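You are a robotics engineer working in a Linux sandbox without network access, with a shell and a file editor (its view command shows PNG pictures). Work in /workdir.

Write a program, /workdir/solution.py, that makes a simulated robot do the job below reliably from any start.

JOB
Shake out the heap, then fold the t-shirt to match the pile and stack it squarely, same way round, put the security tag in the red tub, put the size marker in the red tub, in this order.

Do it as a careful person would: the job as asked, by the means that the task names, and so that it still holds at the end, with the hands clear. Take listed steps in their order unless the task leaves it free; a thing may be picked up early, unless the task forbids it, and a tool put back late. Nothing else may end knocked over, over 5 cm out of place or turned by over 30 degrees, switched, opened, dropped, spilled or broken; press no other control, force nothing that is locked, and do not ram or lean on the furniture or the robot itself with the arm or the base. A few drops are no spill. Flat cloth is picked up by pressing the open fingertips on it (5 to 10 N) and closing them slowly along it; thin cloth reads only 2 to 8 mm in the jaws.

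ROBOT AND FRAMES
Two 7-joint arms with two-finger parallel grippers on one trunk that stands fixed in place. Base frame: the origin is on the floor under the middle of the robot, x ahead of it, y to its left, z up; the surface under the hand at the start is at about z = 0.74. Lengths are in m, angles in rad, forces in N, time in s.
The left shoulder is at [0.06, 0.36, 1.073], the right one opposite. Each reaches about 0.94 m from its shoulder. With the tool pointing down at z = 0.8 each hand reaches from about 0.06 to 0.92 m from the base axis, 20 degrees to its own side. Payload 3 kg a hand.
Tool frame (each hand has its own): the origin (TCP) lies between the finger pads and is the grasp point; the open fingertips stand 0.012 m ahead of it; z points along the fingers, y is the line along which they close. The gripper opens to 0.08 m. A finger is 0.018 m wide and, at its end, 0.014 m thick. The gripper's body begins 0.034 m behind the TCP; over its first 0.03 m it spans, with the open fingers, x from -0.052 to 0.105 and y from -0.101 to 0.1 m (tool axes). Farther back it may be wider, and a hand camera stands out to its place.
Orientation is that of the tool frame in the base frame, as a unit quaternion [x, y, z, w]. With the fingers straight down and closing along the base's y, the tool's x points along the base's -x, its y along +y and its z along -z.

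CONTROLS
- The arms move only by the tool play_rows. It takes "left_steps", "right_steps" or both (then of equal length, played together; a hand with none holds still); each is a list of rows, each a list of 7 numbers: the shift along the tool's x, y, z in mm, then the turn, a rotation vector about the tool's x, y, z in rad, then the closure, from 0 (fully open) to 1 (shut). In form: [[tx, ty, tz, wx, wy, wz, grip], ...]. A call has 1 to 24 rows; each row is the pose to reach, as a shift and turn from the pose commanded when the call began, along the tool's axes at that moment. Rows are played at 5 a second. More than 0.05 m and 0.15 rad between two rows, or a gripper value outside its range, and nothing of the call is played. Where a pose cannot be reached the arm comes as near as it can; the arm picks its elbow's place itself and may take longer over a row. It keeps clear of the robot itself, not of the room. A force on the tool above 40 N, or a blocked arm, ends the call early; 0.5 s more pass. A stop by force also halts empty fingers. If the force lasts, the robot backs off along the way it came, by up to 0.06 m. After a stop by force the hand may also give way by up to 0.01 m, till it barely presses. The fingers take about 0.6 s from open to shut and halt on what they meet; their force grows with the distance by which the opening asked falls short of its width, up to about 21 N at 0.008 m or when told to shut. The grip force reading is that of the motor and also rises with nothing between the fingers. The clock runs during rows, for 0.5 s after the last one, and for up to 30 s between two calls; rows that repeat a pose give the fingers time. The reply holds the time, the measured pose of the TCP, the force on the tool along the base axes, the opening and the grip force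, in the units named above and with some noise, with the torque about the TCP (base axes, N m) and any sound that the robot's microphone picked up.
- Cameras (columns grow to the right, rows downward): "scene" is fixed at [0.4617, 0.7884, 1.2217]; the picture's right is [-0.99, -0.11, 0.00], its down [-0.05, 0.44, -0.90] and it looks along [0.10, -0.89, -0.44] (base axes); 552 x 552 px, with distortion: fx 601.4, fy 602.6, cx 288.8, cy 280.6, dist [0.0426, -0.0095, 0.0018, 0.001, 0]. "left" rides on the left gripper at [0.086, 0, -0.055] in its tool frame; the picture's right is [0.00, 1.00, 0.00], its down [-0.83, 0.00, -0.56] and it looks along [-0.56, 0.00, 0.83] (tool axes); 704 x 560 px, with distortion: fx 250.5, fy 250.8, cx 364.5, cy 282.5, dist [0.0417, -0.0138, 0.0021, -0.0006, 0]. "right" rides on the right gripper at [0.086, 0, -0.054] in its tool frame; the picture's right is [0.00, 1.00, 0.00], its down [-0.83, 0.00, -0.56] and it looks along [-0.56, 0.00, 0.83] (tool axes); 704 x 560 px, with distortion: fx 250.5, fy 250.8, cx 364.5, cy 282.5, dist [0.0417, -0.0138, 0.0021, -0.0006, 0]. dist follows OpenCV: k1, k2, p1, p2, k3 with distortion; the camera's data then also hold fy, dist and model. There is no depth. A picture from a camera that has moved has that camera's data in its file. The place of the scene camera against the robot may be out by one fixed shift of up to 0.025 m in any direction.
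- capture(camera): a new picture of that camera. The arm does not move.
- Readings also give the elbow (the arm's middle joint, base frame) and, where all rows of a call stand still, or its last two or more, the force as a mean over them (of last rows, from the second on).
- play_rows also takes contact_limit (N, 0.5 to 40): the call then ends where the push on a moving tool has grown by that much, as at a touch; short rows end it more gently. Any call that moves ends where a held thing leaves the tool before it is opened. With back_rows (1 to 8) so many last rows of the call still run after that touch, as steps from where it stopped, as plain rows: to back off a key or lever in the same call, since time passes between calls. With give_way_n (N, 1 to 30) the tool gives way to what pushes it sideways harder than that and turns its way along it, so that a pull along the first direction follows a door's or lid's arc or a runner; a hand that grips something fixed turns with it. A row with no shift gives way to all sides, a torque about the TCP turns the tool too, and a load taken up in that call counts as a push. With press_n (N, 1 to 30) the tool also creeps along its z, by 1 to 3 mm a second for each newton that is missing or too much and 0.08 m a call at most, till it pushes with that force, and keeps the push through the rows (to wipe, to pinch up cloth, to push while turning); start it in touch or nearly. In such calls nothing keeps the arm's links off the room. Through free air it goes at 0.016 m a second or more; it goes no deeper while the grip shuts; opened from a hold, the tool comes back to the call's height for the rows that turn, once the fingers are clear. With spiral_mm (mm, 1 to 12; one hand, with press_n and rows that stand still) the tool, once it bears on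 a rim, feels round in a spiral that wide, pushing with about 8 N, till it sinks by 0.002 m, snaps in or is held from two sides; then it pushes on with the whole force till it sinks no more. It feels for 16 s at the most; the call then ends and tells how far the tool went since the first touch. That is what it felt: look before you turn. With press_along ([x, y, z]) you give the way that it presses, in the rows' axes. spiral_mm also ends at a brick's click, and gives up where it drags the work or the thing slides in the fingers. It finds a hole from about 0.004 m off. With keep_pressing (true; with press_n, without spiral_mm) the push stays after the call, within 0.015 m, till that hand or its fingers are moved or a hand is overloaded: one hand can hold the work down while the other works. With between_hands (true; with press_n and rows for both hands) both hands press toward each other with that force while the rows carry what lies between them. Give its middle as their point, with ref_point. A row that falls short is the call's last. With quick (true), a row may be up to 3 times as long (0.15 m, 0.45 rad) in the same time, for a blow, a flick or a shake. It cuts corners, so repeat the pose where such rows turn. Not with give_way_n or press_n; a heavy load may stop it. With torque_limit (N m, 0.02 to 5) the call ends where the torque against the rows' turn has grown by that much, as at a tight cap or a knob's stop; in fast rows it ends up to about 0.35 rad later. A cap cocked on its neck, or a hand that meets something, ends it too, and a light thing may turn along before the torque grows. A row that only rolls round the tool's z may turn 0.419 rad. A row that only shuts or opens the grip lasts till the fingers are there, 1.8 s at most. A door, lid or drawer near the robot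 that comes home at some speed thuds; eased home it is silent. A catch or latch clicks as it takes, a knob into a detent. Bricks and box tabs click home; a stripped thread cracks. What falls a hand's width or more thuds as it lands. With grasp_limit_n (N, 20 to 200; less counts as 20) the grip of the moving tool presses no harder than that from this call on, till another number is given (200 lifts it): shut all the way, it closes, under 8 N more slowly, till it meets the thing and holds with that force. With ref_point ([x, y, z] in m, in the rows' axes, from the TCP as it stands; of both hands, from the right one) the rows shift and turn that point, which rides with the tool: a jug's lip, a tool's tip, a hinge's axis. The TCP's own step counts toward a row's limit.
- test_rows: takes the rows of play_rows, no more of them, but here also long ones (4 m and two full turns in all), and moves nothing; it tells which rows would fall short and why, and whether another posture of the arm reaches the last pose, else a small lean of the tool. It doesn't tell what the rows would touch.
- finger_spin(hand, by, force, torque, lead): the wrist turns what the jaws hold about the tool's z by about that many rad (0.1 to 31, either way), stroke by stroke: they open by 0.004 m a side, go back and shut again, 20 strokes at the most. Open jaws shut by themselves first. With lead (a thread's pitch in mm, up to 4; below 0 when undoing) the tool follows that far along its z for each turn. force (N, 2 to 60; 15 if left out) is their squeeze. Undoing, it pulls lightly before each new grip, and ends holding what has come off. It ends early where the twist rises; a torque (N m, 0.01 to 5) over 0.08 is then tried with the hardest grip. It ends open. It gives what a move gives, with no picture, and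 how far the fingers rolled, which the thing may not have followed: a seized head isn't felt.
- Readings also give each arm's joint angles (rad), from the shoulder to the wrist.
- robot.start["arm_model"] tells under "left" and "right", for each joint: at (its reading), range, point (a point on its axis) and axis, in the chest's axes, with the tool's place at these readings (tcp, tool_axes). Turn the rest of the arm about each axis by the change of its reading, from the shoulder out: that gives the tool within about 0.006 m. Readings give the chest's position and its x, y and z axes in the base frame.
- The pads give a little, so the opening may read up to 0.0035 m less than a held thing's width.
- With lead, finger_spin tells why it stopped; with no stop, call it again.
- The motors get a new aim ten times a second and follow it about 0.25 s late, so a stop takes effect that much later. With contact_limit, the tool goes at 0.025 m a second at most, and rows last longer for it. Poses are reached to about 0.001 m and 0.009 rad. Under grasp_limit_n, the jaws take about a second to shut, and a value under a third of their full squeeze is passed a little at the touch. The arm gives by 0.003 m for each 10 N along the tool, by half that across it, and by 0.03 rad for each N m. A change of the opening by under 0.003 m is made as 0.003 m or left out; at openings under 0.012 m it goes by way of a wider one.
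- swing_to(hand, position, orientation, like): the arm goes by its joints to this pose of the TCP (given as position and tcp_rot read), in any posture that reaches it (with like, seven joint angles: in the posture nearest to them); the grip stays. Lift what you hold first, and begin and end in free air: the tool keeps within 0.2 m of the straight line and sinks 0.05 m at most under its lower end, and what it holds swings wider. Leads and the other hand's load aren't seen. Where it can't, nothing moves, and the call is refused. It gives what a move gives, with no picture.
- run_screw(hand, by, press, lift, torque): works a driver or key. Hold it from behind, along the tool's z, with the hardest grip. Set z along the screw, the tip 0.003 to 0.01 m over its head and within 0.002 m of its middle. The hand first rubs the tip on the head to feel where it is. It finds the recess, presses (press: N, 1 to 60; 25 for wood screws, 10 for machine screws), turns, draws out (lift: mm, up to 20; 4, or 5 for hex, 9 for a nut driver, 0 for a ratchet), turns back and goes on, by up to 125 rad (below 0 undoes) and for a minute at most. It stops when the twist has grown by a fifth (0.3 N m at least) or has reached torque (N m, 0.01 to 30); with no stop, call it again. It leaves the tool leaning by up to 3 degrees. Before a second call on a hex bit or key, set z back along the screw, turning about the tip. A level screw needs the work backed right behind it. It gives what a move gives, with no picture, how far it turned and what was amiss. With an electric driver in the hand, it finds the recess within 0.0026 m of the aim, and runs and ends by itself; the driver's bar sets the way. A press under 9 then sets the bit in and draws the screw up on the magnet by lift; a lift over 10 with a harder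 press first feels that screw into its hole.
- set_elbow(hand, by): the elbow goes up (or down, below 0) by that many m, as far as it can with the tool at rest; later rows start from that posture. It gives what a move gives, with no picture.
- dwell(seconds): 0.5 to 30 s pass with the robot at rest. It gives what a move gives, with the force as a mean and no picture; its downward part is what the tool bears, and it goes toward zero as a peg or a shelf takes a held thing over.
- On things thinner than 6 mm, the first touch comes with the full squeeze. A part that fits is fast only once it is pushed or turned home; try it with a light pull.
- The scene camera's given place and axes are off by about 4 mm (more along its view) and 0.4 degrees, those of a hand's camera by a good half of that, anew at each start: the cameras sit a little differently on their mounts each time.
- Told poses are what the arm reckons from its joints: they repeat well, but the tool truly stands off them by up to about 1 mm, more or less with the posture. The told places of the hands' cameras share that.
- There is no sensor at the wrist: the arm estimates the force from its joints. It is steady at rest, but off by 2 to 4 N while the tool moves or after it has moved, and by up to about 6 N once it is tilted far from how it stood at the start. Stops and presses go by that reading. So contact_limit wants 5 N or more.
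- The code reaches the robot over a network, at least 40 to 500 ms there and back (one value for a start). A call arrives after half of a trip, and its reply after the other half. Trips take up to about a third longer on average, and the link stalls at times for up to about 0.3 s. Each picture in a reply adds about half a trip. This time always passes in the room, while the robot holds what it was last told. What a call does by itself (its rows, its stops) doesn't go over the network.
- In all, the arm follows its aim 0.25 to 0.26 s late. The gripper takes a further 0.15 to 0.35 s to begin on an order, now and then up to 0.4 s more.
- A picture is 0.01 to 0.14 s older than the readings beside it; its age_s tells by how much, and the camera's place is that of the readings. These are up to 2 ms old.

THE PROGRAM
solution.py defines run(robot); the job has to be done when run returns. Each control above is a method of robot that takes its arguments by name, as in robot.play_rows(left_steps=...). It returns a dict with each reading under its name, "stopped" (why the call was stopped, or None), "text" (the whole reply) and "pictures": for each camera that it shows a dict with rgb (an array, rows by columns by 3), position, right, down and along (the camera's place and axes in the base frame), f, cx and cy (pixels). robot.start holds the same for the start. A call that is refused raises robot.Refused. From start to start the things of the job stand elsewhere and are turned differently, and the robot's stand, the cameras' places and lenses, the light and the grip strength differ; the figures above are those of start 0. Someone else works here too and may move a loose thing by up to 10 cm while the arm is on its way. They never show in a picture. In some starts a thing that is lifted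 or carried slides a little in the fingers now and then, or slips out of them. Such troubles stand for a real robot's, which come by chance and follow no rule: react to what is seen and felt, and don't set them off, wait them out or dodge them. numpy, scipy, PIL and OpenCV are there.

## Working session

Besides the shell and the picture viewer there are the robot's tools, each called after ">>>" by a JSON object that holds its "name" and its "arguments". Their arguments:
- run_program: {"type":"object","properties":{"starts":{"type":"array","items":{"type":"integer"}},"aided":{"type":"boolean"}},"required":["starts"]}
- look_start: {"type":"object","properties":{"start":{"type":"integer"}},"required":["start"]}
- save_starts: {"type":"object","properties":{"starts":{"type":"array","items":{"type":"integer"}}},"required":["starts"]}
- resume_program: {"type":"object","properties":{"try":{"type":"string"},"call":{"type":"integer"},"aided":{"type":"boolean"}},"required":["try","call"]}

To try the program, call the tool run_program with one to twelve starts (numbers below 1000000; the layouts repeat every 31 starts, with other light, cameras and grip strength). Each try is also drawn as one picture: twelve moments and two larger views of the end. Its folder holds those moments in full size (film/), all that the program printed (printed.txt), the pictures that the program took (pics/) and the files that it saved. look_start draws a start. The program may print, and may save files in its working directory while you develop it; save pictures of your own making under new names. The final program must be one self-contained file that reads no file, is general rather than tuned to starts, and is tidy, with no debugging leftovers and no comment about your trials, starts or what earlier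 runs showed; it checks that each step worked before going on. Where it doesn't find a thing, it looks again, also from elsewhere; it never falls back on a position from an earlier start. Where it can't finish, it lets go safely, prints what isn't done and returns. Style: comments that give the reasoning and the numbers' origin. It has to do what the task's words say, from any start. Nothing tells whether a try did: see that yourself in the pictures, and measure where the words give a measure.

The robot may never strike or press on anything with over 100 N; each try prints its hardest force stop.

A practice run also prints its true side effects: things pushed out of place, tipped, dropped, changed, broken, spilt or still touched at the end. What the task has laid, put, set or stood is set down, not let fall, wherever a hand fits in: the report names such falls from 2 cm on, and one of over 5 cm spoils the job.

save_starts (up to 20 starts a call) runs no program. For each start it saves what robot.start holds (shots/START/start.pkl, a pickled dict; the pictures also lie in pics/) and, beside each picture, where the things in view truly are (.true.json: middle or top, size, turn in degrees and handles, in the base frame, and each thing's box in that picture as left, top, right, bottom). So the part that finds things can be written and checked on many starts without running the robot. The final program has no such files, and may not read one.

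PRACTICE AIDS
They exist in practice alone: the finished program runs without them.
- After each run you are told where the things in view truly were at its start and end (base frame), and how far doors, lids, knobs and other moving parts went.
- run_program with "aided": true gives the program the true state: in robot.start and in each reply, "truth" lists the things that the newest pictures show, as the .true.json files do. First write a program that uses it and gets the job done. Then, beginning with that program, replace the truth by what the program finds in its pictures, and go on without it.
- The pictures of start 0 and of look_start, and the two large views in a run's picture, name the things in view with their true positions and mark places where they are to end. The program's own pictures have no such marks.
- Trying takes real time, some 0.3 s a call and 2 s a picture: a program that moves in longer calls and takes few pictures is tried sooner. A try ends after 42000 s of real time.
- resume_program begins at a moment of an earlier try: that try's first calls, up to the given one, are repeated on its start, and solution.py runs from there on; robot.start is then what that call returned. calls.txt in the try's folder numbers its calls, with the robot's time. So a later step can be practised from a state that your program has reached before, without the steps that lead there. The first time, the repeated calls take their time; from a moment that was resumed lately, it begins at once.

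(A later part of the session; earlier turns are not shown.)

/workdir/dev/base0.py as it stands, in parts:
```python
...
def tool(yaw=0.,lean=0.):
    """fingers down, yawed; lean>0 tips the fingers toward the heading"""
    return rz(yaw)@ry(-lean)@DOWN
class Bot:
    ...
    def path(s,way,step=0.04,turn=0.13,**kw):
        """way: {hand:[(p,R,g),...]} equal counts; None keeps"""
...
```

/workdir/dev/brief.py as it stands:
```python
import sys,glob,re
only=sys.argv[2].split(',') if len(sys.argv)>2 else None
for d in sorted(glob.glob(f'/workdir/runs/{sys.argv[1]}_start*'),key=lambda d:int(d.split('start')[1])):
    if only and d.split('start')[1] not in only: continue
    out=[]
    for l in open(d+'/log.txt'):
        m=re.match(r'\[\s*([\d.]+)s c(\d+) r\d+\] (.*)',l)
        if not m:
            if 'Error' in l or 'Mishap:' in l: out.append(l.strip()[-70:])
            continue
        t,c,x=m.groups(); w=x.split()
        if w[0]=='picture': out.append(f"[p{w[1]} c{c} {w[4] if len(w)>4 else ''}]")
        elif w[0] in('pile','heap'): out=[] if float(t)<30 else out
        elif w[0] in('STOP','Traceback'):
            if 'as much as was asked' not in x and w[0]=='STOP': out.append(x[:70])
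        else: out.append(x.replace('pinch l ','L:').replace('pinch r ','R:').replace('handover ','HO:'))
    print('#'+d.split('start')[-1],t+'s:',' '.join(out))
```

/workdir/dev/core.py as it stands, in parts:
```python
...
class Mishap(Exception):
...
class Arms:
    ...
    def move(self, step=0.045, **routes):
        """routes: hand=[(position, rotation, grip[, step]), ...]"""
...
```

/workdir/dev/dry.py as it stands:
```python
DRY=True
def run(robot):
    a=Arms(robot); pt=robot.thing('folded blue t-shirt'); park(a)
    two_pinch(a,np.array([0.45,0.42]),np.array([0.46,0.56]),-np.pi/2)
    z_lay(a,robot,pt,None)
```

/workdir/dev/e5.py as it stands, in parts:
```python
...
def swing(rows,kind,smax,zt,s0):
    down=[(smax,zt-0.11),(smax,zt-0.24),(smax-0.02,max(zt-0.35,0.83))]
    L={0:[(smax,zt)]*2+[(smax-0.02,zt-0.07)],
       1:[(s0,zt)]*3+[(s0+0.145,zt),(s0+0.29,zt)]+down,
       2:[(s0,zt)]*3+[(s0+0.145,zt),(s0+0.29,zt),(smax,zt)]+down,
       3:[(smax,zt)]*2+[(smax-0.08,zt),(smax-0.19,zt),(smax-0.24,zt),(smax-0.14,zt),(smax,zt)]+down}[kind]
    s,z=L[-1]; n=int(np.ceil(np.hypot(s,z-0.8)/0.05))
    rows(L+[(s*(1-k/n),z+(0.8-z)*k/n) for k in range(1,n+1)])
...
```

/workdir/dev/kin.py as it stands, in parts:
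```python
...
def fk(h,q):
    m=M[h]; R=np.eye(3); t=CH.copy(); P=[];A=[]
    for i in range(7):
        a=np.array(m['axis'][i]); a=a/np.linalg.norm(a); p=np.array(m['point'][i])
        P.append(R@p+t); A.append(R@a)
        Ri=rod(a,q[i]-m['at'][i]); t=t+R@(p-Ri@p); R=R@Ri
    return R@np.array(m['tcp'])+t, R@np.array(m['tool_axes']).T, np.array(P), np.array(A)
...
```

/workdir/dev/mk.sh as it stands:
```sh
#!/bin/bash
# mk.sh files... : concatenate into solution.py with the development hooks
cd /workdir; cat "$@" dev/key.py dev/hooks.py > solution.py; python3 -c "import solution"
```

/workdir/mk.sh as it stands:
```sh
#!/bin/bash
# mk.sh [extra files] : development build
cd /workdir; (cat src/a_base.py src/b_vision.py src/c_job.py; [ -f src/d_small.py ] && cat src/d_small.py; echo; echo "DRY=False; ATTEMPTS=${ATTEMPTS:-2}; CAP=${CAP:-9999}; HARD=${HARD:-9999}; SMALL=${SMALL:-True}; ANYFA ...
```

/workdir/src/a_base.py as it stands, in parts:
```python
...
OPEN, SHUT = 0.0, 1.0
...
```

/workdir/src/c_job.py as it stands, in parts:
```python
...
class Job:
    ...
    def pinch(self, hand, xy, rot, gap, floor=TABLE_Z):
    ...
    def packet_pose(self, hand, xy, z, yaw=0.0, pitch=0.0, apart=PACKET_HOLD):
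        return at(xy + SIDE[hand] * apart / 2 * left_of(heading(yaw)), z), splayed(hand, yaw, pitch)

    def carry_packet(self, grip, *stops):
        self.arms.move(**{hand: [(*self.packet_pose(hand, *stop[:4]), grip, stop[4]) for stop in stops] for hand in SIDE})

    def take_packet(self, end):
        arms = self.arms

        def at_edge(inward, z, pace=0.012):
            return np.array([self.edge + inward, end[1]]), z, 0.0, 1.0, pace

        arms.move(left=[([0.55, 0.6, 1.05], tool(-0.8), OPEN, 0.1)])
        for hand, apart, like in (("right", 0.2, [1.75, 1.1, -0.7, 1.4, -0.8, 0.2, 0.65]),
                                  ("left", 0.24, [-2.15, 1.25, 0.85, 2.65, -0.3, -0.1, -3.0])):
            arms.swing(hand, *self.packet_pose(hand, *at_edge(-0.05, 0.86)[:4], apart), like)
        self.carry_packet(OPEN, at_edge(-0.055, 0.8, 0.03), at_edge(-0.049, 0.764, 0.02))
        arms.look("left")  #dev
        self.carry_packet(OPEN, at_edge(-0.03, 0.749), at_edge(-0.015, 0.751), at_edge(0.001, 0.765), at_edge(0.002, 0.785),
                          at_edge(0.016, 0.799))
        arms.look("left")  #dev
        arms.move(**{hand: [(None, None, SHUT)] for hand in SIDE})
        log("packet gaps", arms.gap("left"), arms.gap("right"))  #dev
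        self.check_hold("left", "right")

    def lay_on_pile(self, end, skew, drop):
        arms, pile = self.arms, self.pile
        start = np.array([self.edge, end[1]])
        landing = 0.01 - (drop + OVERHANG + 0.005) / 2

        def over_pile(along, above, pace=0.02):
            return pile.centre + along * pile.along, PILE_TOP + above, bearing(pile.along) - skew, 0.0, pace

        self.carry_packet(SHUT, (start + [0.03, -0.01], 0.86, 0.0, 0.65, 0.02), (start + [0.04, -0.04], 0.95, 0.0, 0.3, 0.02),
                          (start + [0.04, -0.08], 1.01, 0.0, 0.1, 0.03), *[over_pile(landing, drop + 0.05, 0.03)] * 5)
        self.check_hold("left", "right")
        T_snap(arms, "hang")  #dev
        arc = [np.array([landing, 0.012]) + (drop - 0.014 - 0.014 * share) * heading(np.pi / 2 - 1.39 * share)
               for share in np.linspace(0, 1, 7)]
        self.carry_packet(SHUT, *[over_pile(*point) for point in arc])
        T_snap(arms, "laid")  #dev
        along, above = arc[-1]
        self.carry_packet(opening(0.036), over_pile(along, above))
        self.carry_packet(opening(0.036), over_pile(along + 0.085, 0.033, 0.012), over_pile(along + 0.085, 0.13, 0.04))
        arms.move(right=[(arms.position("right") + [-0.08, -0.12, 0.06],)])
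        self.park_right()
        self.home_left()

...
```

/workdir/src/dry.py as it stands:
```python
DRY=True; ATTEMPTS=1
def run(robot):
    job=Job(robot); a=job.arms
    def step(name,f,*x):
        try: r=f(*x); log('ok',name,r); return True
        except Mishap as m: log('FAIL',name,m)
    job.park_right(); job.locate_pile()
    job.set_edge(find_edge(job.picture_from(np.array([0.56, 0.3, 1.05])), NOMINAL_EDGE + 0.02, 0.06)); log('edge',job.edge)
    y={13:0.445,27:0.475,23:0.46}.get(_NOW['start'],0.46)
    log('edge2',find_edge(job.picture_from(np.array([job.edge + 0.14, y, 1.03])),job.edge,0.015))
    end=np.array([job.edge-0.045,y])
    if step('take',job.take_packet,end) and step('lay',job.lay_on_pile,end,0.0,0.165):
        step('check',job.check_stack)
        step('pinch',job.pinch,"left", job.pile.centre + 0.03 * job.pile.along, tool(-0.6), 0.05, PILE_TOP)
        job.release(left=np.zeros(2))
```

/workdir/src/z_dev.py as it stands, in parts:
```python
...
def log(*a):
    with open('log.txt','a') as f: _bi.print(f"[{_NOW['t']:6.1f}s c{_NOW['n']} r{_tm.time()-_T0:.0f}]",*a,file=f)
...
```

```bash
cd /workdir; tail -3 runs/037_start23/log.txt | cut -c1-150; for r in 037_start27 037_start13 035_start13 035_start27 036_start14; do echo "# $r"; grep -A14 -m1 "0.55, 0.6\|0.5499, 0.[56]\|0.550[0-9], 0.[56][09][09]\|0.549[0-9], 0.[56][09][09]" runs/$r/moves.txt | sed -e 's/gap [0-9.]* F \[[^]]*\]//g' | cut -c1-260| head -12; done; tail -3 runs/037_start27/calls.txt | cut -c1-300; cat dev/kin.py
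```

```text
[  56.2s c33 r36] ok check None
[  62.3s c35 r40] pinch l s2:21 g0.0
[  62.3s c35 r40] ok pinch True
# 037_start27
10 8.4 {'quick': True} | l n3 [0.55, 0.6011, 1.0504]  q [-0.293, 0.016, -0.164, 2.105, 0.003, 1.019, -1.267]
11 11.7 {'hand': 'right'} | r n0 [0.3667, 0.3749, 0.8603]  q [1.799, 1.075, -0.775, 1.477, -0.885, 0.321, 0.59]
# 037_start13
10 8.5 {'quick': True} | l n3 [0.5494, 0.5997, 1.0497]  q [-0.113, 0.012, -0.344, 2.112, 0.005, 1.016, -1.26]
11 11.9 {'hand': 'right'} | r n0 [0.3673, 0.3456, 0.8602]  q [1.869, 1.042, -0.85, 1.606, -0.955, 0.25, 0.684]
12 17.9 {'hand': 'left'} | l n0 [0.3679, 0.5651, 0.8603]  q [-2.623, 1.175, 1.08, 2.897, -0.689, 0.126, -2.684]
13 19.6 {} | l n5 [0.3695, 0.5049, 0.7634]  q [-2.251, 1.26, 0.667, 2.845, -0.784, -0.234, -2.82] | r n5 [0.369, 0.3844, 0.7629]  q [1.724, 1.304, -0.737, 1.274, -0.866, 0.328, 0.67]
15 22.3 {} | l n10 [0.4345, 0.5051, 0.7986]  q [-2.042, 1.204, 0.857, 2.815, -0.543, -0.342, -2.756] | r n10 [0.4337, 0.3851, 0.8001]  q [1.595, 1.278, -0.723, 1.204, -0.859, 0.293, 0.565]
17 24.1 {} | l n1 [0.4343, 0.5052, 0.7987]  q [-2.044, 1.206, 0.857, 2.817, -0.543, -0.342, -2.756] | r n1 [0.4337, 0.3851, 0.7999]  q [1.597, 1.279, -0.723, 1.204, -0.859, 0.293, 0.565]
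18 29.7 {} | l n24 [0.4689, 0.0714, 1.0004]  q [-1.843, 0.175, 2.414, 2.496, 0.284, 0.56, -1.147] | r n24 [0.4793, -0.0481, 1.0006]  q [0.192, -0.052, 0.391, 2.374, 0.503, 0.693, -1.454]
19 31.7 {} | l n7 [0.4709, -0.0184, 0.9973]  q [-1.688, -0.042, 2.4, 2.309, 0.487, 0.588, -1.117] | r n7 [0.4855, -0.1366, 0.9973]  q [0.12, -0.136, 0.281, 2.454, 0.538, 0.792, -1.658]
21 36.1 {} | l n15 [0.5947, -0.0032, 0.8582]  q [-2.281, -0.55, 2.843, 1.951, 0.82, 0.574, -1.522] | r n15 [0.6117, -0.1223, 0.8497]  q [-0.037, 0.501, 0.403, 2.084, 0.3, 0.538, -1.627]
      ['left hand out of reach, approached as far as the arm can: row 13 (row 13: the arm would meet the other arm; short by 0.009 m and 0.0 rad)']
# 035_start13
# 035_start27
10 8.7 {'quick': True} | l n3 [0.5493, 0.6005, 1.0498]  q [-0.297, 0.017, -0.161, 2.103, 0.003, 1.028, -1.264]
11 12.0 {'hand': 'right'} | r n0 [0.369, 0.375, 0.8596]  q [1.789, 1.073, -0.768, 1.471, -0.899, 0.321, 0.597]
12 17.9 {'hand': 'left'} | l n0 [0.3689, 0.5954, 0.8596]  q [-2.616, 1.155, 1.154, 2.847, -0.433, 0.166, -2.866]
13 19.9 {} | l n7 [0.369, 0.5348, 0.7521]  q [-2.33, 1.293, 0.749, 2.801, -0.553, -0.117, -3.025] | r n7 [0.3688, 0.4148, 0.7648]  q [1.641, 1.361, -0.665, 1.084, -0.806, 0.421, 0.562]
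      ["right hand out of reach, approached as far as the arm can: row 7 (row 7: the arm would meet the robot's body; short by 0.013 m and 0.0 rad)"]
15 22.0 {} | l n7 [0.42, 0.5346, 0.7832]  q [-2.171, 1.26, 0.864, 2.775, -0.496, -0.202, -2.882] | r n7 [0.4196, 0.4155, 0.783]  q [1.529, 1.374, -0.639, 0.993, -0.789, 0.403, 0.468]
17 23.5 {} | l n1 [0.4199, 0.5346, 0.7831]  q [-2.173, 1.262, 0.864, 2.775, -0.497, -0.202, -2.883] | r n1 [0.4197, 0.4155, 0.7835]  q [1.529, 1.372, -0.639, 0.995, -0.789, 0.403, 0.468]
18 28.7 {} | l n23 [0.4644, 0.2575, 1.0281]  q [-2.264, 0.525, 2.407, 2.655, -0.021, 0.759, -1.197] | r n23 [0.4827, 0.1373, 1.0259]  q [0.398, 0.283, 0.449, 1.922, 0.225, 0.754, -1.063]
20 32.8 {} | l n17 [0.6257, 0.284, 0.8215]  q [-2.262, -0.677, 2.311, 2.093, 1.223, 0.876, -2.185] | r n17 [0.6462, 0.1646, 0.8227]  q [0.48, 1.023, 0.298, 1.229, 0.08, 0.759, -1.175]
22 34.2 {} | l n1 [0.6272, 0.2836, 0.8216]  q [-2.26, -0.681, 2.309, 2.087, 1.22, 0.876, -2.185] | r n1 [0.6464, 0.1659, 0.8221]  q [0.48, 1.023, 0.3, 1.232, 0.084, 0.744, -1.171]
23 36.8 {} | l n8 [0.6857, 0.2925, 0.9121]  q [-2.288, -0.646, 2.215, 1.894, 1.038, 1.049, -2.011] | r n8 [0.7059, 0.1751, 0.912]  q [0.531, 1.293, 0.342, 0.483, -0.009, 1.23, -1.133]
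24 39.4 {} | r n4 [0.6263, 0.0559, 0.9721]  q [0.197, 0.545, 0.442, 1.677, 0.14, 0.831, -1.258]
# 036_start14
29 69.6 {'press_n': 7} | l n4 [0.55, 0.6698, 0.7573]  q [-0.379, 0.649, -0.168, 2.063, 0.237, 0.443, -0.386]
30 72.9 {'quick': True} | l n9 [0.6604, 0.6595, 1.1877]  q [-0.323, 0.394, -0.187, 1.237, 0.068, 1.522, -0.62] | r n9 [0.5029, 0.3495, 1.1894]  q [0.222, 0.88, 1.114, 1.353, -1.669, 0.375, -2.164]
31 76.6 {'contact_limit': 5} | l n11 [0.6895, 0.7203, 1.1903]  q [-0.375, 0.44, -0.201, 1.222, 0.094, 1.283, -0.688]
32 79.1 {} | l n9 [0.5313, 0.7709, 1.1005]  q [-0.475, 0.225, -0.267, 1.707, 0.059, 1.218, -0.876] | r n9 [0.3709, 0.3932, 1.1015]  q [0.332, 0.918, 1.094, 1.489, -1.876, 0.365, -1.962]
33 82.8 {} | l n13 [0.8251, 0.6163, 0.8293]  q [-0.251, 1.019, -0.106, 1.187, 0.138, 0.689, -0.51] | r n13 [0.6643, 0.2376, 0.8291]  q [0.227, 1.349, 0.852, 1.126, -1.58, 0.422, -2.346]
34 83.9 {} | l n2 [0.8254, 0.6174, 0.7982]  q [-0.251, 1.063, -0.101, 1.213, 0.141, 0.567, -0.511]
35 85.2 {} | l n1 [0.8254, 0.6174, 0.7984]  q [-0.251, 1.063, -0.101, 1.213, 0.141, 0.571, -0.511]
36 87.0 {} | l n5 [0.8082, 0.6275, 0.883]  q [-0.262, 0.855, -0.108, 1.36, 0.131, 0.632, -0.531]
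37 88.9 {'quick': True} | l n3 [0.6607, 0.5497, 1.1215]  q [-0.134, 0.412, -0.194, 1.344, -0.002, 1.63, -0.326]
39 91.9 {'quick': True} | l n7 [0.558, 0.6151, 0.7631]  q [-0.237, 0.604, -0.209, 2.138, 0.279, 0.428, -0.093]
40 94.7 {'press_n': 7} | l n4 [0.559, 0.6144, 0.7567]  q [-0.251, 0.62, -0.194, 2.129, 0.291, 0.421, -0.105]
41 97.5 {'quick': True} | l n10 [0.6589, 0.66, 1.1876]  q [-0.281, 0.387, -0.241, 1.253, 0.084, 1.513, -0.691] | r n10 [0.5038, 0.3476, 1.1915]  q [0.206, 0.888, 1.141, 1.358, -1.667, 0.393, -2.176]
9 7.0 s capture
10 8.4 s play_rows
11 11.7 s swing_to
import numpy as np,pickle
from scipy.spatial.transform import Rotation as Rot
_d=pickle.load(open('/workdir/shots/0/start.pkl','rb')); M=_d['arm_model']; CH=np.array([0,0,1.073])
def rod(a,t):
    K=np.array([[0,-a[2],a[1]],[a[2],0,-a[0]],[-a[1],a[0],0]]); return np.eye(3)+np.sin(t)*K+(1-np.cos(t))*K@K
def fk(h,q):
    m=M[h]; R=np.eye(3); t=CH.copy(); P=[];A=[]
    for i in range(7):
        a=np.array(m['axis'][i]); a=a/np.linalg.norm(a); p=np.array(m['point'][i])
        P.append(R@p+t); A.append(R@a)
        Ri=rod(a,q[i]-m['at'][i]); t=t+R@(p-Ri@p); R=R@Ri
    return R@np.array(m['tcp'])+t, R@np.array(m['tool_axes']).T, np.array(P), np.array(A)
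def ik(h,p,R,q0=None,it=80):
    m=M[h]; lo,hi=np.array(m['range']).T; q=np.array(m['at'] if q0 is None else q0,float)
    for _ in range(it):
        pp,RR,P,A=fk(h,q)
        e=np.r_[p-pp,0.3*Rot.from_matrix(R@RR.T).as_rotvec()]
        if np.linalg.norm(e)<3e-4: break
        J=np.vstack([np.cross(A,pp-P).T,0.3*A.T])
        free=np.ones(7,bool)
        for _ in range(3):
            Jf=J*free; dq=Jf.T@np.linalg.solve(Jf@Jf.T+1e-3*np.eye(6),e)
            b=((q<=lo+0.02)&(dq<0))|((q>=hi-0.02)&(dq>0))
            if not b.any(): break
            free&=~b
        dq*=min(1,0.3/max(1e-9,np.abs(dq).max())); q=np.clip(q+dq,lo+0.02,hi-0.02)
    return q,np.linalg.norm(e)
```

```bash
cd /workdir; cat > dev/q3.py <<'E'
import sys; sys.path.insert(0,'/workdir/dev')
from kin import *
np.set_printoptions(precision=3,suppress=True,linewidth=150)
for ql,qr in [([-2.281, -0.55, 2.843, 1.951, 0.82, 0.574, -1.522],[-0.037, 0.501, 0.403, 2.084, 0.3, 0.538, -1.627])]:
    for h,q in (('left',ql),('right',qr)):
        p,R,P,A=fk(h,q); print(h,p,R[:,2]); print(P[3:].ravel())
print(M['left']['range'])
E
python3 dev/q3.py; for r in 035_start13 036_start14; do grep "| l .*| r " runs/$r/moves.txt | tail -4 | sed -e 's/gap [0-9.]* F \[[^]]*\]//g' | cut -c1-220; done
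```

```text
left [ 0.595 -0.003  0.858] [ 0.038 -0.337 -0.941]
[0.23  0.2   1.301 0.499 0.061 1.052 0.499 0.061 1.052 0.591 0.03  0.953]
right [ 0.611 -0.122  0.85 ] [-0.037  0.34  -0.94 ]
[ 0.279 -0.336  1.314  0.531 -0.198  1.046  0.531 -0.198  1.046  0.615 -0.156  0.944]
[[-2.86234, 2.86234], [-1.72788, 1.72788], [-2.86234, 2.86234], [0.10472, 3.03687], [-2.86234, 2.86234], [-0.57596, 3.12414], [-3.64774, 2.07694]]
19 33.0 {} | l n7 [0.4708, -0.0186, 1.026]  q [-1.557, 0.024, 2.264, 2.288, 0.375, 0.644, -1.033] | r n7 [0.4847, -0.1375, 1.0267]  q [0.161, -0.187, 0.229, 2.428, 0.503, 0.866, -1.625]
21 38.0 {} | l n17 [0.6362, 0.0022, 0.8223]  q [-0.093, 0.815, 0.642, 1.845, -0.328, 0.445, -0.827] | r n17 [0.6499, -0.1184, 0.8221]  q [0.185, 0.614, 0.166, 1.911, 0.443, 0.595, -1.728]
23 39.4 {} | l n1 [0.6363, 0.0012, 0.8223]  q [-0.091, 0.817, 0.642, 1.843, -0.328, 0.445, -0.826] | r n1 [0.6489, -0.118, 0.8224]  q [0.176, 0.614, 0.175, 1.913, 0.45, 0.597, -1.744]
24 41.9 {} | l n9 [0.6942, 0.0081, 0.9123]  q [-0.12, 0.778, 0.7, 1.627, -0.258, 0.714, -0.892] | r n9 [0.7083, -0.1111, 0.9123]  q [0.185, 0.597, 0.14, 1.67, 0.353, 0.84, -1.614]
129 301.2 {} | l n8 [0.4703, -0.0048, 1.0274]  q [-1.712, 0.061, 2.403, 2.323, 0.34, 0.634, -1.011] | r n8 [0.4853, -0.125, 1.0263]  q [0.18, -0.169, 0.232, 2.41, 0.506, 0.86, -1.606]
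131 306.7 {} | l n17 [0.6338, 0.0129, 0.8215]  q [-0.12, 0.805, 0.651, 1.874, -0.326, 0.436, -0.833] | r n17 [0.6499, -0.1057, 0.8226]  q [0.201, 0.625, 0.169, 1.892, 0.438, 0.606, -1.723]
133 308.5 {} | l n1 [0.6339, 0.0119, 0.8215]  q [-0.119, 0.806, 0.651, 1.871, -0.326, 0.438, -0.831] | r n1 [0.6487, -0.1059, 0.8217]  q [0.199, 0.625, 0.171, 1.895, 0.44, 0.602, -1.724]
134 311.2 {} | l n9 [0.6941, 0.0186, 0.9119]  q [-0.15, 0.763, 0.71, 1.662, -0.258, 0.689, -0.899] | r n9 [0.708, -0.1015, 0.9117]  q [0.195, 0.606, 0.143, 1.656, 0.353, 0.845, -1.611]
```

```bash
cd /workdir; for r in 037_start23 036_start2 036_start7 036_start26 036_start0 035_start25 035_start4 035_start22; do echo $r; grep "| l .*| r " runs/$r/moves.txt | tail -4 | sed -n '1p;2p;4p' | sed -e 's/gap [0-9.]* F \[[^]]*\]//g' -e 's/| r .*//' | cut -c1-220; done; python3 -c "
import sys; sys.path.insert(0,'dev')
from kin import *
print(np.round(M['left']['axis'],2),M['left']['at'])"
```

```text
037_start23
19 31.4 {} | l n5 [0.52, 0.0711, 0.9971]  q [-1.799, -0.038, 2.293, 2.285, 0.524, 0.747, -1.503] 
21 35.3 {} | l n15 [0.6544, 0.0632, 0.8193]  q [-2.152, -0.813, 2.475, 1.761, 1.133, 0.888, -1.941] 
24 39.8 {} | l n11 [0.74, 0.059, 0.9123]  q [-2.234, -0.918, 2.334, 1.386, 1.073, 1.176, -1.78] 
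036_start2
118 254.7 {} | l n6 [0.4705, 0.0757, 1.0268]  q [-1.88, 0.227, 2.433, 2.461, 0.225, 0.653, -1.093] 
120 259.3 {} | l n17 [0.6346, 0.0826, 0.8216]  q [-0.257, 0.74, 0.667, 1.983, -0.234, 0.429, -1.031] 
123 262.9 {} | l n8 [0.6947, 0.086, 0.9119]  q [-0.272, 0.691, 0.716, 1.772, -0.176, 0.679, -1.061] 
036_start7
118 285.2 {} | l n4 [0.4635, 0.0769, 1.0271]  q [-1.897, 0.255, 2.459, 2.492, 0.178, 0.627, -0.998] 
120 290.4 {} | l n17 [0.6249, 0.104, 0.8213]  q [-0.314, 0.707, 0.682, 2.061, -0.255, 0.38, -0.984] 
123 295.1 {} | l n9 [0.6844, 0.1143, 0.9124]  q [-0.367, 0.649, 0.759, 1.866, -0.182, 0.635, -1.042] 
036_start26
114 249.0 {} | l n4 [0.476, 0.099, 1.0273]  q [-1.923, 0.248, 2.424, 2.466, 0.222, 0.691, -1.19] 
116 253.9 {} | l n17 [0.6404, 0.1019, 0.8219]  q [-0.293, 0.74, 0.674, 1.981, -0.216, 0.454, -1.119] 
119 257.7 {} | l n8 [0.7011, 0.1033, 0.9123]  q [-0.297, 0.7, 0.717, 1.749, -0.164, 0.723, -1.145] 
036_start0
116 293.2 {} | l n4 [0.463, 0.1313, 1.0264]  q [-2.012, 0.351, 2.459, 2.564, 0.113, 0.663, -1.061] 
118 298.8 {} | l n17 [0.6261, 0.1562, 0.8218]  q [-2.168, -0.667, 2.442, 2.021, 1.183, 0.777, -1.976] 
121 303.7 {} | l n9 [0.6852, 0.1643, 0.9121]  q [-2.182, -0.642, 2.323, 1.84, 1.011, 0.962, -1.822] 
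035_start25
17 35.9 {} | l n2 [0.476, 0.1785, 1.0269]  q [-2.115, 0.358, 2.447, 2.546, 0.141, 0.75, -1.295] 
19 40.7 {} | l n17 [0.6412, 0.1821, 0.8213]  q [-2.231, -0.7, 2.428, 1.969, 1.147, 0.859, -2.096] 
22 45.5 {} | l n9 [0.7012, 0.184, 0.9122]  q [-2.264, -0.682, 2.337, 1.759, 0.991, 1.049, -1.934] 
035_start4
19 40.5 {} | l n1 [0.4632, 0.202, 1.0275]  q [-2.169, 0.431, 2.45, 2.597, 0.089, 0.773, -1.299] 
21 45.6 {} | l n17 [0.6291, 0.2055, 0.8222]  q [-2.243, -0.66, 2.423, 2.032, 1.141, 0.838, -2.147] 
24 51.0 {} | l n9 [0.6879, 0.2067, 0.9121]  q [-2.231, -0.663, 2.279, 1.824, 1.009, 1.058, -1.988] 
035_start22
19 29.8 {} | l n1 [0.4719, 0.2163, 1.0273]  q [-2.208, 0.412, 2.452, 2.581, 0.106, 0.784, -1.325] 
21 34.1 {} | l n17 [0.6365, 0.224, 0.8214]  q [-2.285, -0.667, 2.426, 2.019, 1.141, 0.848, -2.154] 
24 38.2 {} | l n9 [0.6962, 0.2263, 0.9114]  q [-2.246, -0.689, 2.253, 1.806, 1.03, 1.075, -2.0] 
[[ 0.    0.   -1.  ]
 [ 0.54  0.84  0.  ]
 [ 0.26 -0.17 -0.95]
 [ 0.63  0.77  0.04]
 [-0.71  0.56  0.43]
 [ 0.62  0.79 -0.  ]
 [ 0.    0.    1.  ]] [0.56549, -0.31329, 0.12758, 2.32373, 0.04555, 1.13062, 0.66951]
```

```bash
cd /workdir; python3 - <<'E'
p='/workdir/src/c_job.py'; s=open(p).read()
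def rep(a,b):
    global s
    assert s.count(a)==1,a
    s=s.replace(a,b)
a=s.index("        arms.move(left=[([0.55, 0.6, 1.05]"); b=s.index("        self.carry_packet(OPEN, at_edge(-0.055")
s=s[:a]+'''        arms.move(left=[([0.55, 0.6, 1.05], tool(-0.8), OPEN, 0.1)])
        for hand, like in (("right", [1.75, 1.1, -0.7, 1.4, -0.8, 0.2, 0.65]), ("left", [-2.15, 1.25, 0.85, 2.65, -0.3, -0.1, -3.0])):
            for inward, z, apart in ((-0.05, 0.86, 0.22), (-0.03, 0.88, 0.2), (-0.01, 0.86, 0.28), (0.02, 0.9, 0.24), (-0.04, 0.83, 0.18)):
                try:
                    arms.swing(hand, *self.packet_pose(hand, *at_edge(inward, z)[:4], apart), like)
                    break
                except Mishap:
                    log("refused", hand)  #dev
                    continue
            else:
                raise Mishap(f"the {hand} arm found no way to the table's edge")
        self.carry_packet(OPEN, at_edge(-0.055, 0.84, 0.03), at_edge(-0.055, 0.8, 0.03), at_edge(-0.049, 0.764, 0.02))
'''+s[s.index("\n",b)+1:]
rep("(start + [0.04, -0.08], 1.01, 0.0, 0.1, 0.03), *[over_pile(landing, drop + 0.05, 0.03)] * 5)","(start + [0.04, -0.08], 1.03, 0.0, 0.1, 0.03), *[over_pile(landing, 0.265, 0.03)] * 3)")
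open(p,'w').write(s)
p='/workdir/src/dry.py'; s=open(p).read()
s=s[:s.index("        step('check'")]+"        pass\n"
s=s.replace("y={13:0.445,27:0.475,23:0.46}.get(_NOW['start'],0.46)","y=np.random.uniform(0.44,0.475); log('y',round(y,3))")
open(p,'w').write(s)
E
./mk.sh src/dry.py
```

```text
(no output)
```

>>> {"name": "run_program", "arguments": {"starts": [13,14,27,23], "aided": true}}

```text
start 13: the program ran to its end; ended at 47 s after 27 calls; force stops 0; side effects: none; picture: runs/038_start13/film.png
truly, at the start (base frame, m): blue t-shirt middle [0.669, 0.293, 0.77], its own corners (two of the hem, then the upper outer ends) [[0.598, 0.285, 0.742], [0.653, 0.291, 0.741], [0.705, 0.191, 0.741], [0.609, 0.368, 0.741]], the middle of its top edge [0.755, 0.266, 0.744], 20% lying open; security tag middle [0.596, -0.206, 0.749], turned -172.0 degrees; red tub top [0.626, -0.321, 0.743], turned 93.0 degrees; size marker middle [0.482, -0.253, 0.75], turned -22.0 degrees; folded blue t-shirt middle [0.583, -0.065, 0.771], turned -84.0 degrees; folded blue t-shirt middle [0.594, -0.057, 0.75], turned -87.0 degrees; rim block pack middle [0.545, -0.599, 0.802], turned -85.0 degrees; red tub middle [0.626, -0.321, 0.762], turned 93.0 degrees; lint sheet pack middle [0.615, -0.599, 0.807], turned -86.0 degrees; lint sheet pack middle [0.545, -0.682, 0.807], turned -85.0 degrees; rim block pack middle [0.615, -0.682, 0.802], turned -94.0 degrees; display hook middle [0.735, -0.54, 0.807], turned -90.0 degrees
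truly, at the end (base frame, m): blue t-shirt middle [0.669, 0.293, 0.77], its own corners (two of the hem, then the upper outer ends) [[0.598, 0.285, 0.742], [0.653, 0.291, 0.741], [0.705, 0.191, 0.741], [0.609, 0.368, 0.741]], the middle of its top edge [0.755, 0.266, 0.744], 20% lying open; security tag middle [0.596, -0.206, 0.749], turned -172.0 degrees; red tub top [0.626, -0.321, 0.743], turned 93.0 degrees; size marker middle [0.482, -0.253, 0.75], turned -22.0 degrees; red tub middle [0.626, -0.321, 0.762], turned 93.0 degrees; folded blue t-shirt middle [0.583, -0.065, 0.771], turned -84.0 degrees; folded blue t-shirt middle [0.594, -0.057, 0.75], turned -87.0 degrees; rim block pack middle [0.545, -0.599, 0.802], turned -85.0 degrees; lint sheet pack middle [0.615, -0.599, 0.807], turned -86.0 degrees

start 14: the program ran to its end; ended at 53 s after 27 calls; force stops 0; side effects: none; picture: runs/038_start14/film.png
truly, at the start (base frame, m): blue t-shirt middle [0.669, 0.293, 0.77], its own corners (two of the hem, then the upper outer ends) [[0.598, 0.285, 0.742], [0.653, 0.291, 0.741], [0.705, 0.191, 0.741], [0.609, 0.368, 0.741]], the middle of its top edge [0.755, 0.266, 0.744], 20% lying open; security tag middle [0.482, -0.199, 0.749], turned 93.0 degrees; red tub top [0.655, -0.247, 0.743], turned -81.0 degrees; size marker middle [0.552, -0.274, 0.75], turned 7.0 degrees; rim block pack middle [0.545, -0.599, 0.802], turned -85.0 degrees; lint sheet pack middle [0.615, -0.599, 0.807], turned -86.0 degrees; folded blue t-shirt middle [0.582, -0.05, 0.771], turned -85.0 degrees; folded blue t-shirt middle [0.594, -0.042, 0.75], turned -87.0 degrees; red tub middle [0.655, -0.247, 0.762], turned -81.0 degrees; display hook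 middle [0.735, -0.54, 0.807], turned -90.0 degrees; lint sheet pack middle [0.545, -0.682, 0.807], turned -85.0 degrees; rim block pack middle [0.615, -0.682, 0.802], turned -94.0 degrees; display hook middle [0.735, -0.6, 0.807], turned -90.0 degrees; display hook middle [0.735, -0.66, 0.807], turned -90.0 degrees; clothes basket middle [0.885, -0.124, 0.765], turned -83.0 degrees
truly, at the end (base frame, m): blue t-shirt middle [0.669, 0.293, 0.77], its own corners (two of the hem, then the upper outer ends) [[0.598, 0.285, 0.742], [0.653, 0.291, 0.741], [0.705, 0.191, 0.741], [0.609, 0.368, 0.741]], the middle of its top edge [0.755, 0.266, 0.744], 20% lying open; security tag middle [0.482, -0.199, 0.749], turned 93.0 degrees; red tub top [0.655, -0.247, 0.743], turned -81.0 degrees; size marker middle [0.552, -0.274, 0.75], turned 7.0 degrees; red tub middle [0.655, -0.247, 0.762], turned -81.0 degrees; folded blue t-shirt middle [0.582, -0.05, 0.771], turned -85.0 degrees; folded blue t-shirt middle [0.594, -0.042, 0.75], turned -87.0 degrees; rim block pack middle [0.545, -0.599, 0.802], turned -85.0 degrees; lint sheet pack middle [0.615, -0.599, 0.807], turned -86.0 degrees

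start 27: the program ran to its end; ended at 45 s after 26 calls; force stops 0; side effects: none; picture: runs/038_start27/film.png
truly, at the start (base frame, m): blue t-shirt middle [0.651, 0.468, 0.77], its own corners (two of the hem, then the upper outer ends) [[0.722, 0.476, 0.742], [0.666, 0.469, 0.741], [0.615, 0.569, 0.741], [0.711, 0.392, 0.741]], the middle of its top edge [0.564, 0.494, 0.744], 20% lying open; security tag middle [0.518, -0.095, 0.749], turned -92.0 degrees; red tub top [0.647, 0.01, 0.743], turned -88.0 degrees; size marker middle [0.548, -0.036, 0.75], turned -142.0 degrees; lint sheet pack middle [0.615, -0.399, 0.807], turned -86.0 degrees; rim block pack middle [0.545, -0.399, 0.802], turned -85.0 degrees; display hook middle [0.735, -0.34, 0.807], turned -90.0 degrees; folded blue t-shirt middle [0.575, 0.213, 0.771], turned -82.0 degrees; folded blue t-shirt middle [0.586, 0.224, 0.75], turned -84.0 degrees; display hook middle [0.735, -0.4, 0.807], turned -90.0 degrees; lint sheet pack middle [0.545, -0.482, 0.807], turned -85.0 degrees; rim block pack middle [0.615, -0.482, 0.802], turned -94.0 degrees; display hook middle [0.735, -0.46, 0.807], turned -90.0 degrees; red tub middle [0.647, 0.01, 0.762], turned -88.0 degrees
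truly, at the end (base frame, m): blue t-shirt middle [0.651, 0.468, 0.77], its own corners (two of the hem, then the upper outer ends) [[0.722, 0.476, 0.742], [0.666, 0.469, 0.741], [0.615, 0.569, 0.741], [0.711, 0.392, 0.741]], the middle of its top edge [0.564, 0.494, 0.744], 20% lying open; security tag middle [0.518, -0.095, 0.749], turned -92.0 degrees; red tub top [0.647, 0.01, 0.743], turned -88.0 degrees; size marker middle [0.548, -0.036, 0.75], turned -142.0 degrees; rim block pack middle [0.545, -0.399, 0.802], turned -85.0 degrees; lint sheet pack middle [0.615, -0.399, 0.807], turned -86.0 degrees; lint sheet pack middle [0.545, -0.482, 0.807], turned -85.0 degrees; rim block pack middle [0.615, -0.482, 0.802], turned -94.0 degrees; folded blue t-shirt middle [0.575, 0.213, 0.771], turned -82.0 degrees; display hook middle [0.735, -0.34, 0.807], turned -90.0 degrees; folded blue t-shirt middle [0.586, 0.224, 0.75], turned -84.0 degrees; display hook middle [0.735, -0.4, 0.807], turned -90.0 degrees; display hook middle [0.735, -0.46, 0.807], turned -90.0 degrees

start 23: the program ran to its end; ended at 51 s after 27 calls; force stops 0; side effects: none; picture: runs/038_start23/film.png
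truly, at the start (base frame, m): blue t-shirt middle [0.719, 0.293, 0.77], its own corners (two of the hem, then the upper outer ends) [[0.648, 0.285, 0.742], [0.703, 0.291, 0.741], [0.755, 0.191, 0.741], [0.659, 0.368, 0.741]], the middle of its top edge [0.805, 0.266, 0.744], 20% lying open; security tag middle [0.529, -0.294, 0.749], turned -143.0 degrees; red tub top [0.641, -0.194, 0.743], turned -96.0 degrees; size marker middle [0.531, -0.234, 0.75], turned 10.0 degrees; folded blue t-shirt middle [0.617, 0.004, 0.771], turned -94.0 degrees; folded blue t-shirt middle [0.627, 0.003, 0.75], turned -97.0 degrees; red tub middle [0.641, -0.194, 0.762], turned -96.0 degrees; rim block pack middle [0.595, -0.599, 0.802], turned -85.0 degrees; lint sheet pack middle [0.665, -0.599, 0.807], turned -86.0 degrees
truly, at the end (base frame, m): blue t-shirt middle [0.719, 0.293, 0.77], its own corners (two of the hem, then the upper outer ends) [[0.648, 0.285, 0.742], [0.703, 0.291, 0.741], [0.755, 0.191, 0.741], [0.659, 0.368, 0.741]], the middle of its top edge [0.805, 0.266, 0.744], 20% lying open; security tag middle [0.529, -0.294, 0.749], turned -143.0 degrees; red tub top [0.641, -0.194, 0.743], turned -96.0 degrees; size marker middle [0.531, -0.234, 0.75], turned 10.0 degrees; red tub middle [0.641, -0.194, 0.762], turned -96.0 degrees; folded blue t-shirt middle [0.617, 0.004, 0.771], turned -94.0 degrees; rim block pack middle [0.595, -0.599, 0.802], turned -85.0 degrees
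```

```bash
cd /workdir; python3 dev/brief.py 038 | sed -e "s/{[^}]*}//g" -e "s/\[p[^]]*\]//g"; grep -h "reach\|stopped" runs/038_start*/moves.txt | cut -c1-220; for r in runs/038_start*; do echo $r; grep "| l .*| r " $r/moves.txt | tail -4 | sed -n '1p;2p' | sed -e 's/gap [0-9.]* F \[[^]]*\]//g' -e 's/| r .*//' | cut -c1-220; done
```

```text
#13 46.9s:  edge 0.41800000000000004 y 0.45  edge2 0.41800000000000004   packet gaps 0.0 0.0 ok take None  hang   laid  ok lay None
#14 53.3s:  edge 0.41700000000000004 y 0.452  edge2 0.41700000000000004   packet gaps 0.0 0.0 ok take None  hang   laid  ok lay None
#23 50.7s:  edge 0.4740000000000001 y 0.456  edge2 0.4710000000000001   packet gaps 0.0 0.0 ok take None  hang   laid  ok lay None
#27 45.0s:  edge 0.41900000000000004 y 0.46  edge2 0.41900000000000004   packet gaps 0.0 0.0 ok take None  hang   laid  ok lay None
runs/038_start13
19 30.6 {} | l n5 [0.4717, -0.017, 1.0467]  q [-1.719, 0.061, 2.423, 2.271, 0.318, 0.688, -0.986] 
21 35.8 {} | l n18 [0.6061, -0.0011, 0.8191]  q [-0.101, 0.775, 0.653, 1.944, -0.342, 0.391, -0.792] 
runs/038_start14
19 35.4 {} | l n5 [0.4726, -0.0034, 1.0469]  q [-1.494, 0.124, 2.182, 2.3, 0.237, 0.674, -0.956] 
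21 40.9 {} | l n18 [0.6075, 0.0098, 0.8192]  q [-0.117, 0.761, 0.649, 1.962, -0.316, 0.386, -0.841] 
runs/038_start23
19 31.9 {} | l n3 [0.5201, 0.0715, 1.0473]  q [-1.932, 0.068, 2.428, 2.244, 0.372, 0.827, -1.374] 
21 36.4 {} | l n18 [0.6545, 0.0644, 0.8174]  q [-2.149, -0.82, 2.47, 1.756, 1.124, 0.895, -1.936] 
runs/038_start27
18 29.6 {} | l n21 [0.4653, 0.2558, 1.0481]  q [-2.121, 0.63, 2.281, 2.613, -0.182, 0.841, -1.065] 
20 33.9 {} | l n18 [0.5967, 0.2796, 0.8181]  q [-0.763, 0.613, 0.796, 2.29, -0.215, 0.372, -1.279] 
```

```bash
cd /workdir
ATTEMPTS=3 CAP=225 HARD=480 SMALL=False ./mk.sh
```

```text
(no output)
```

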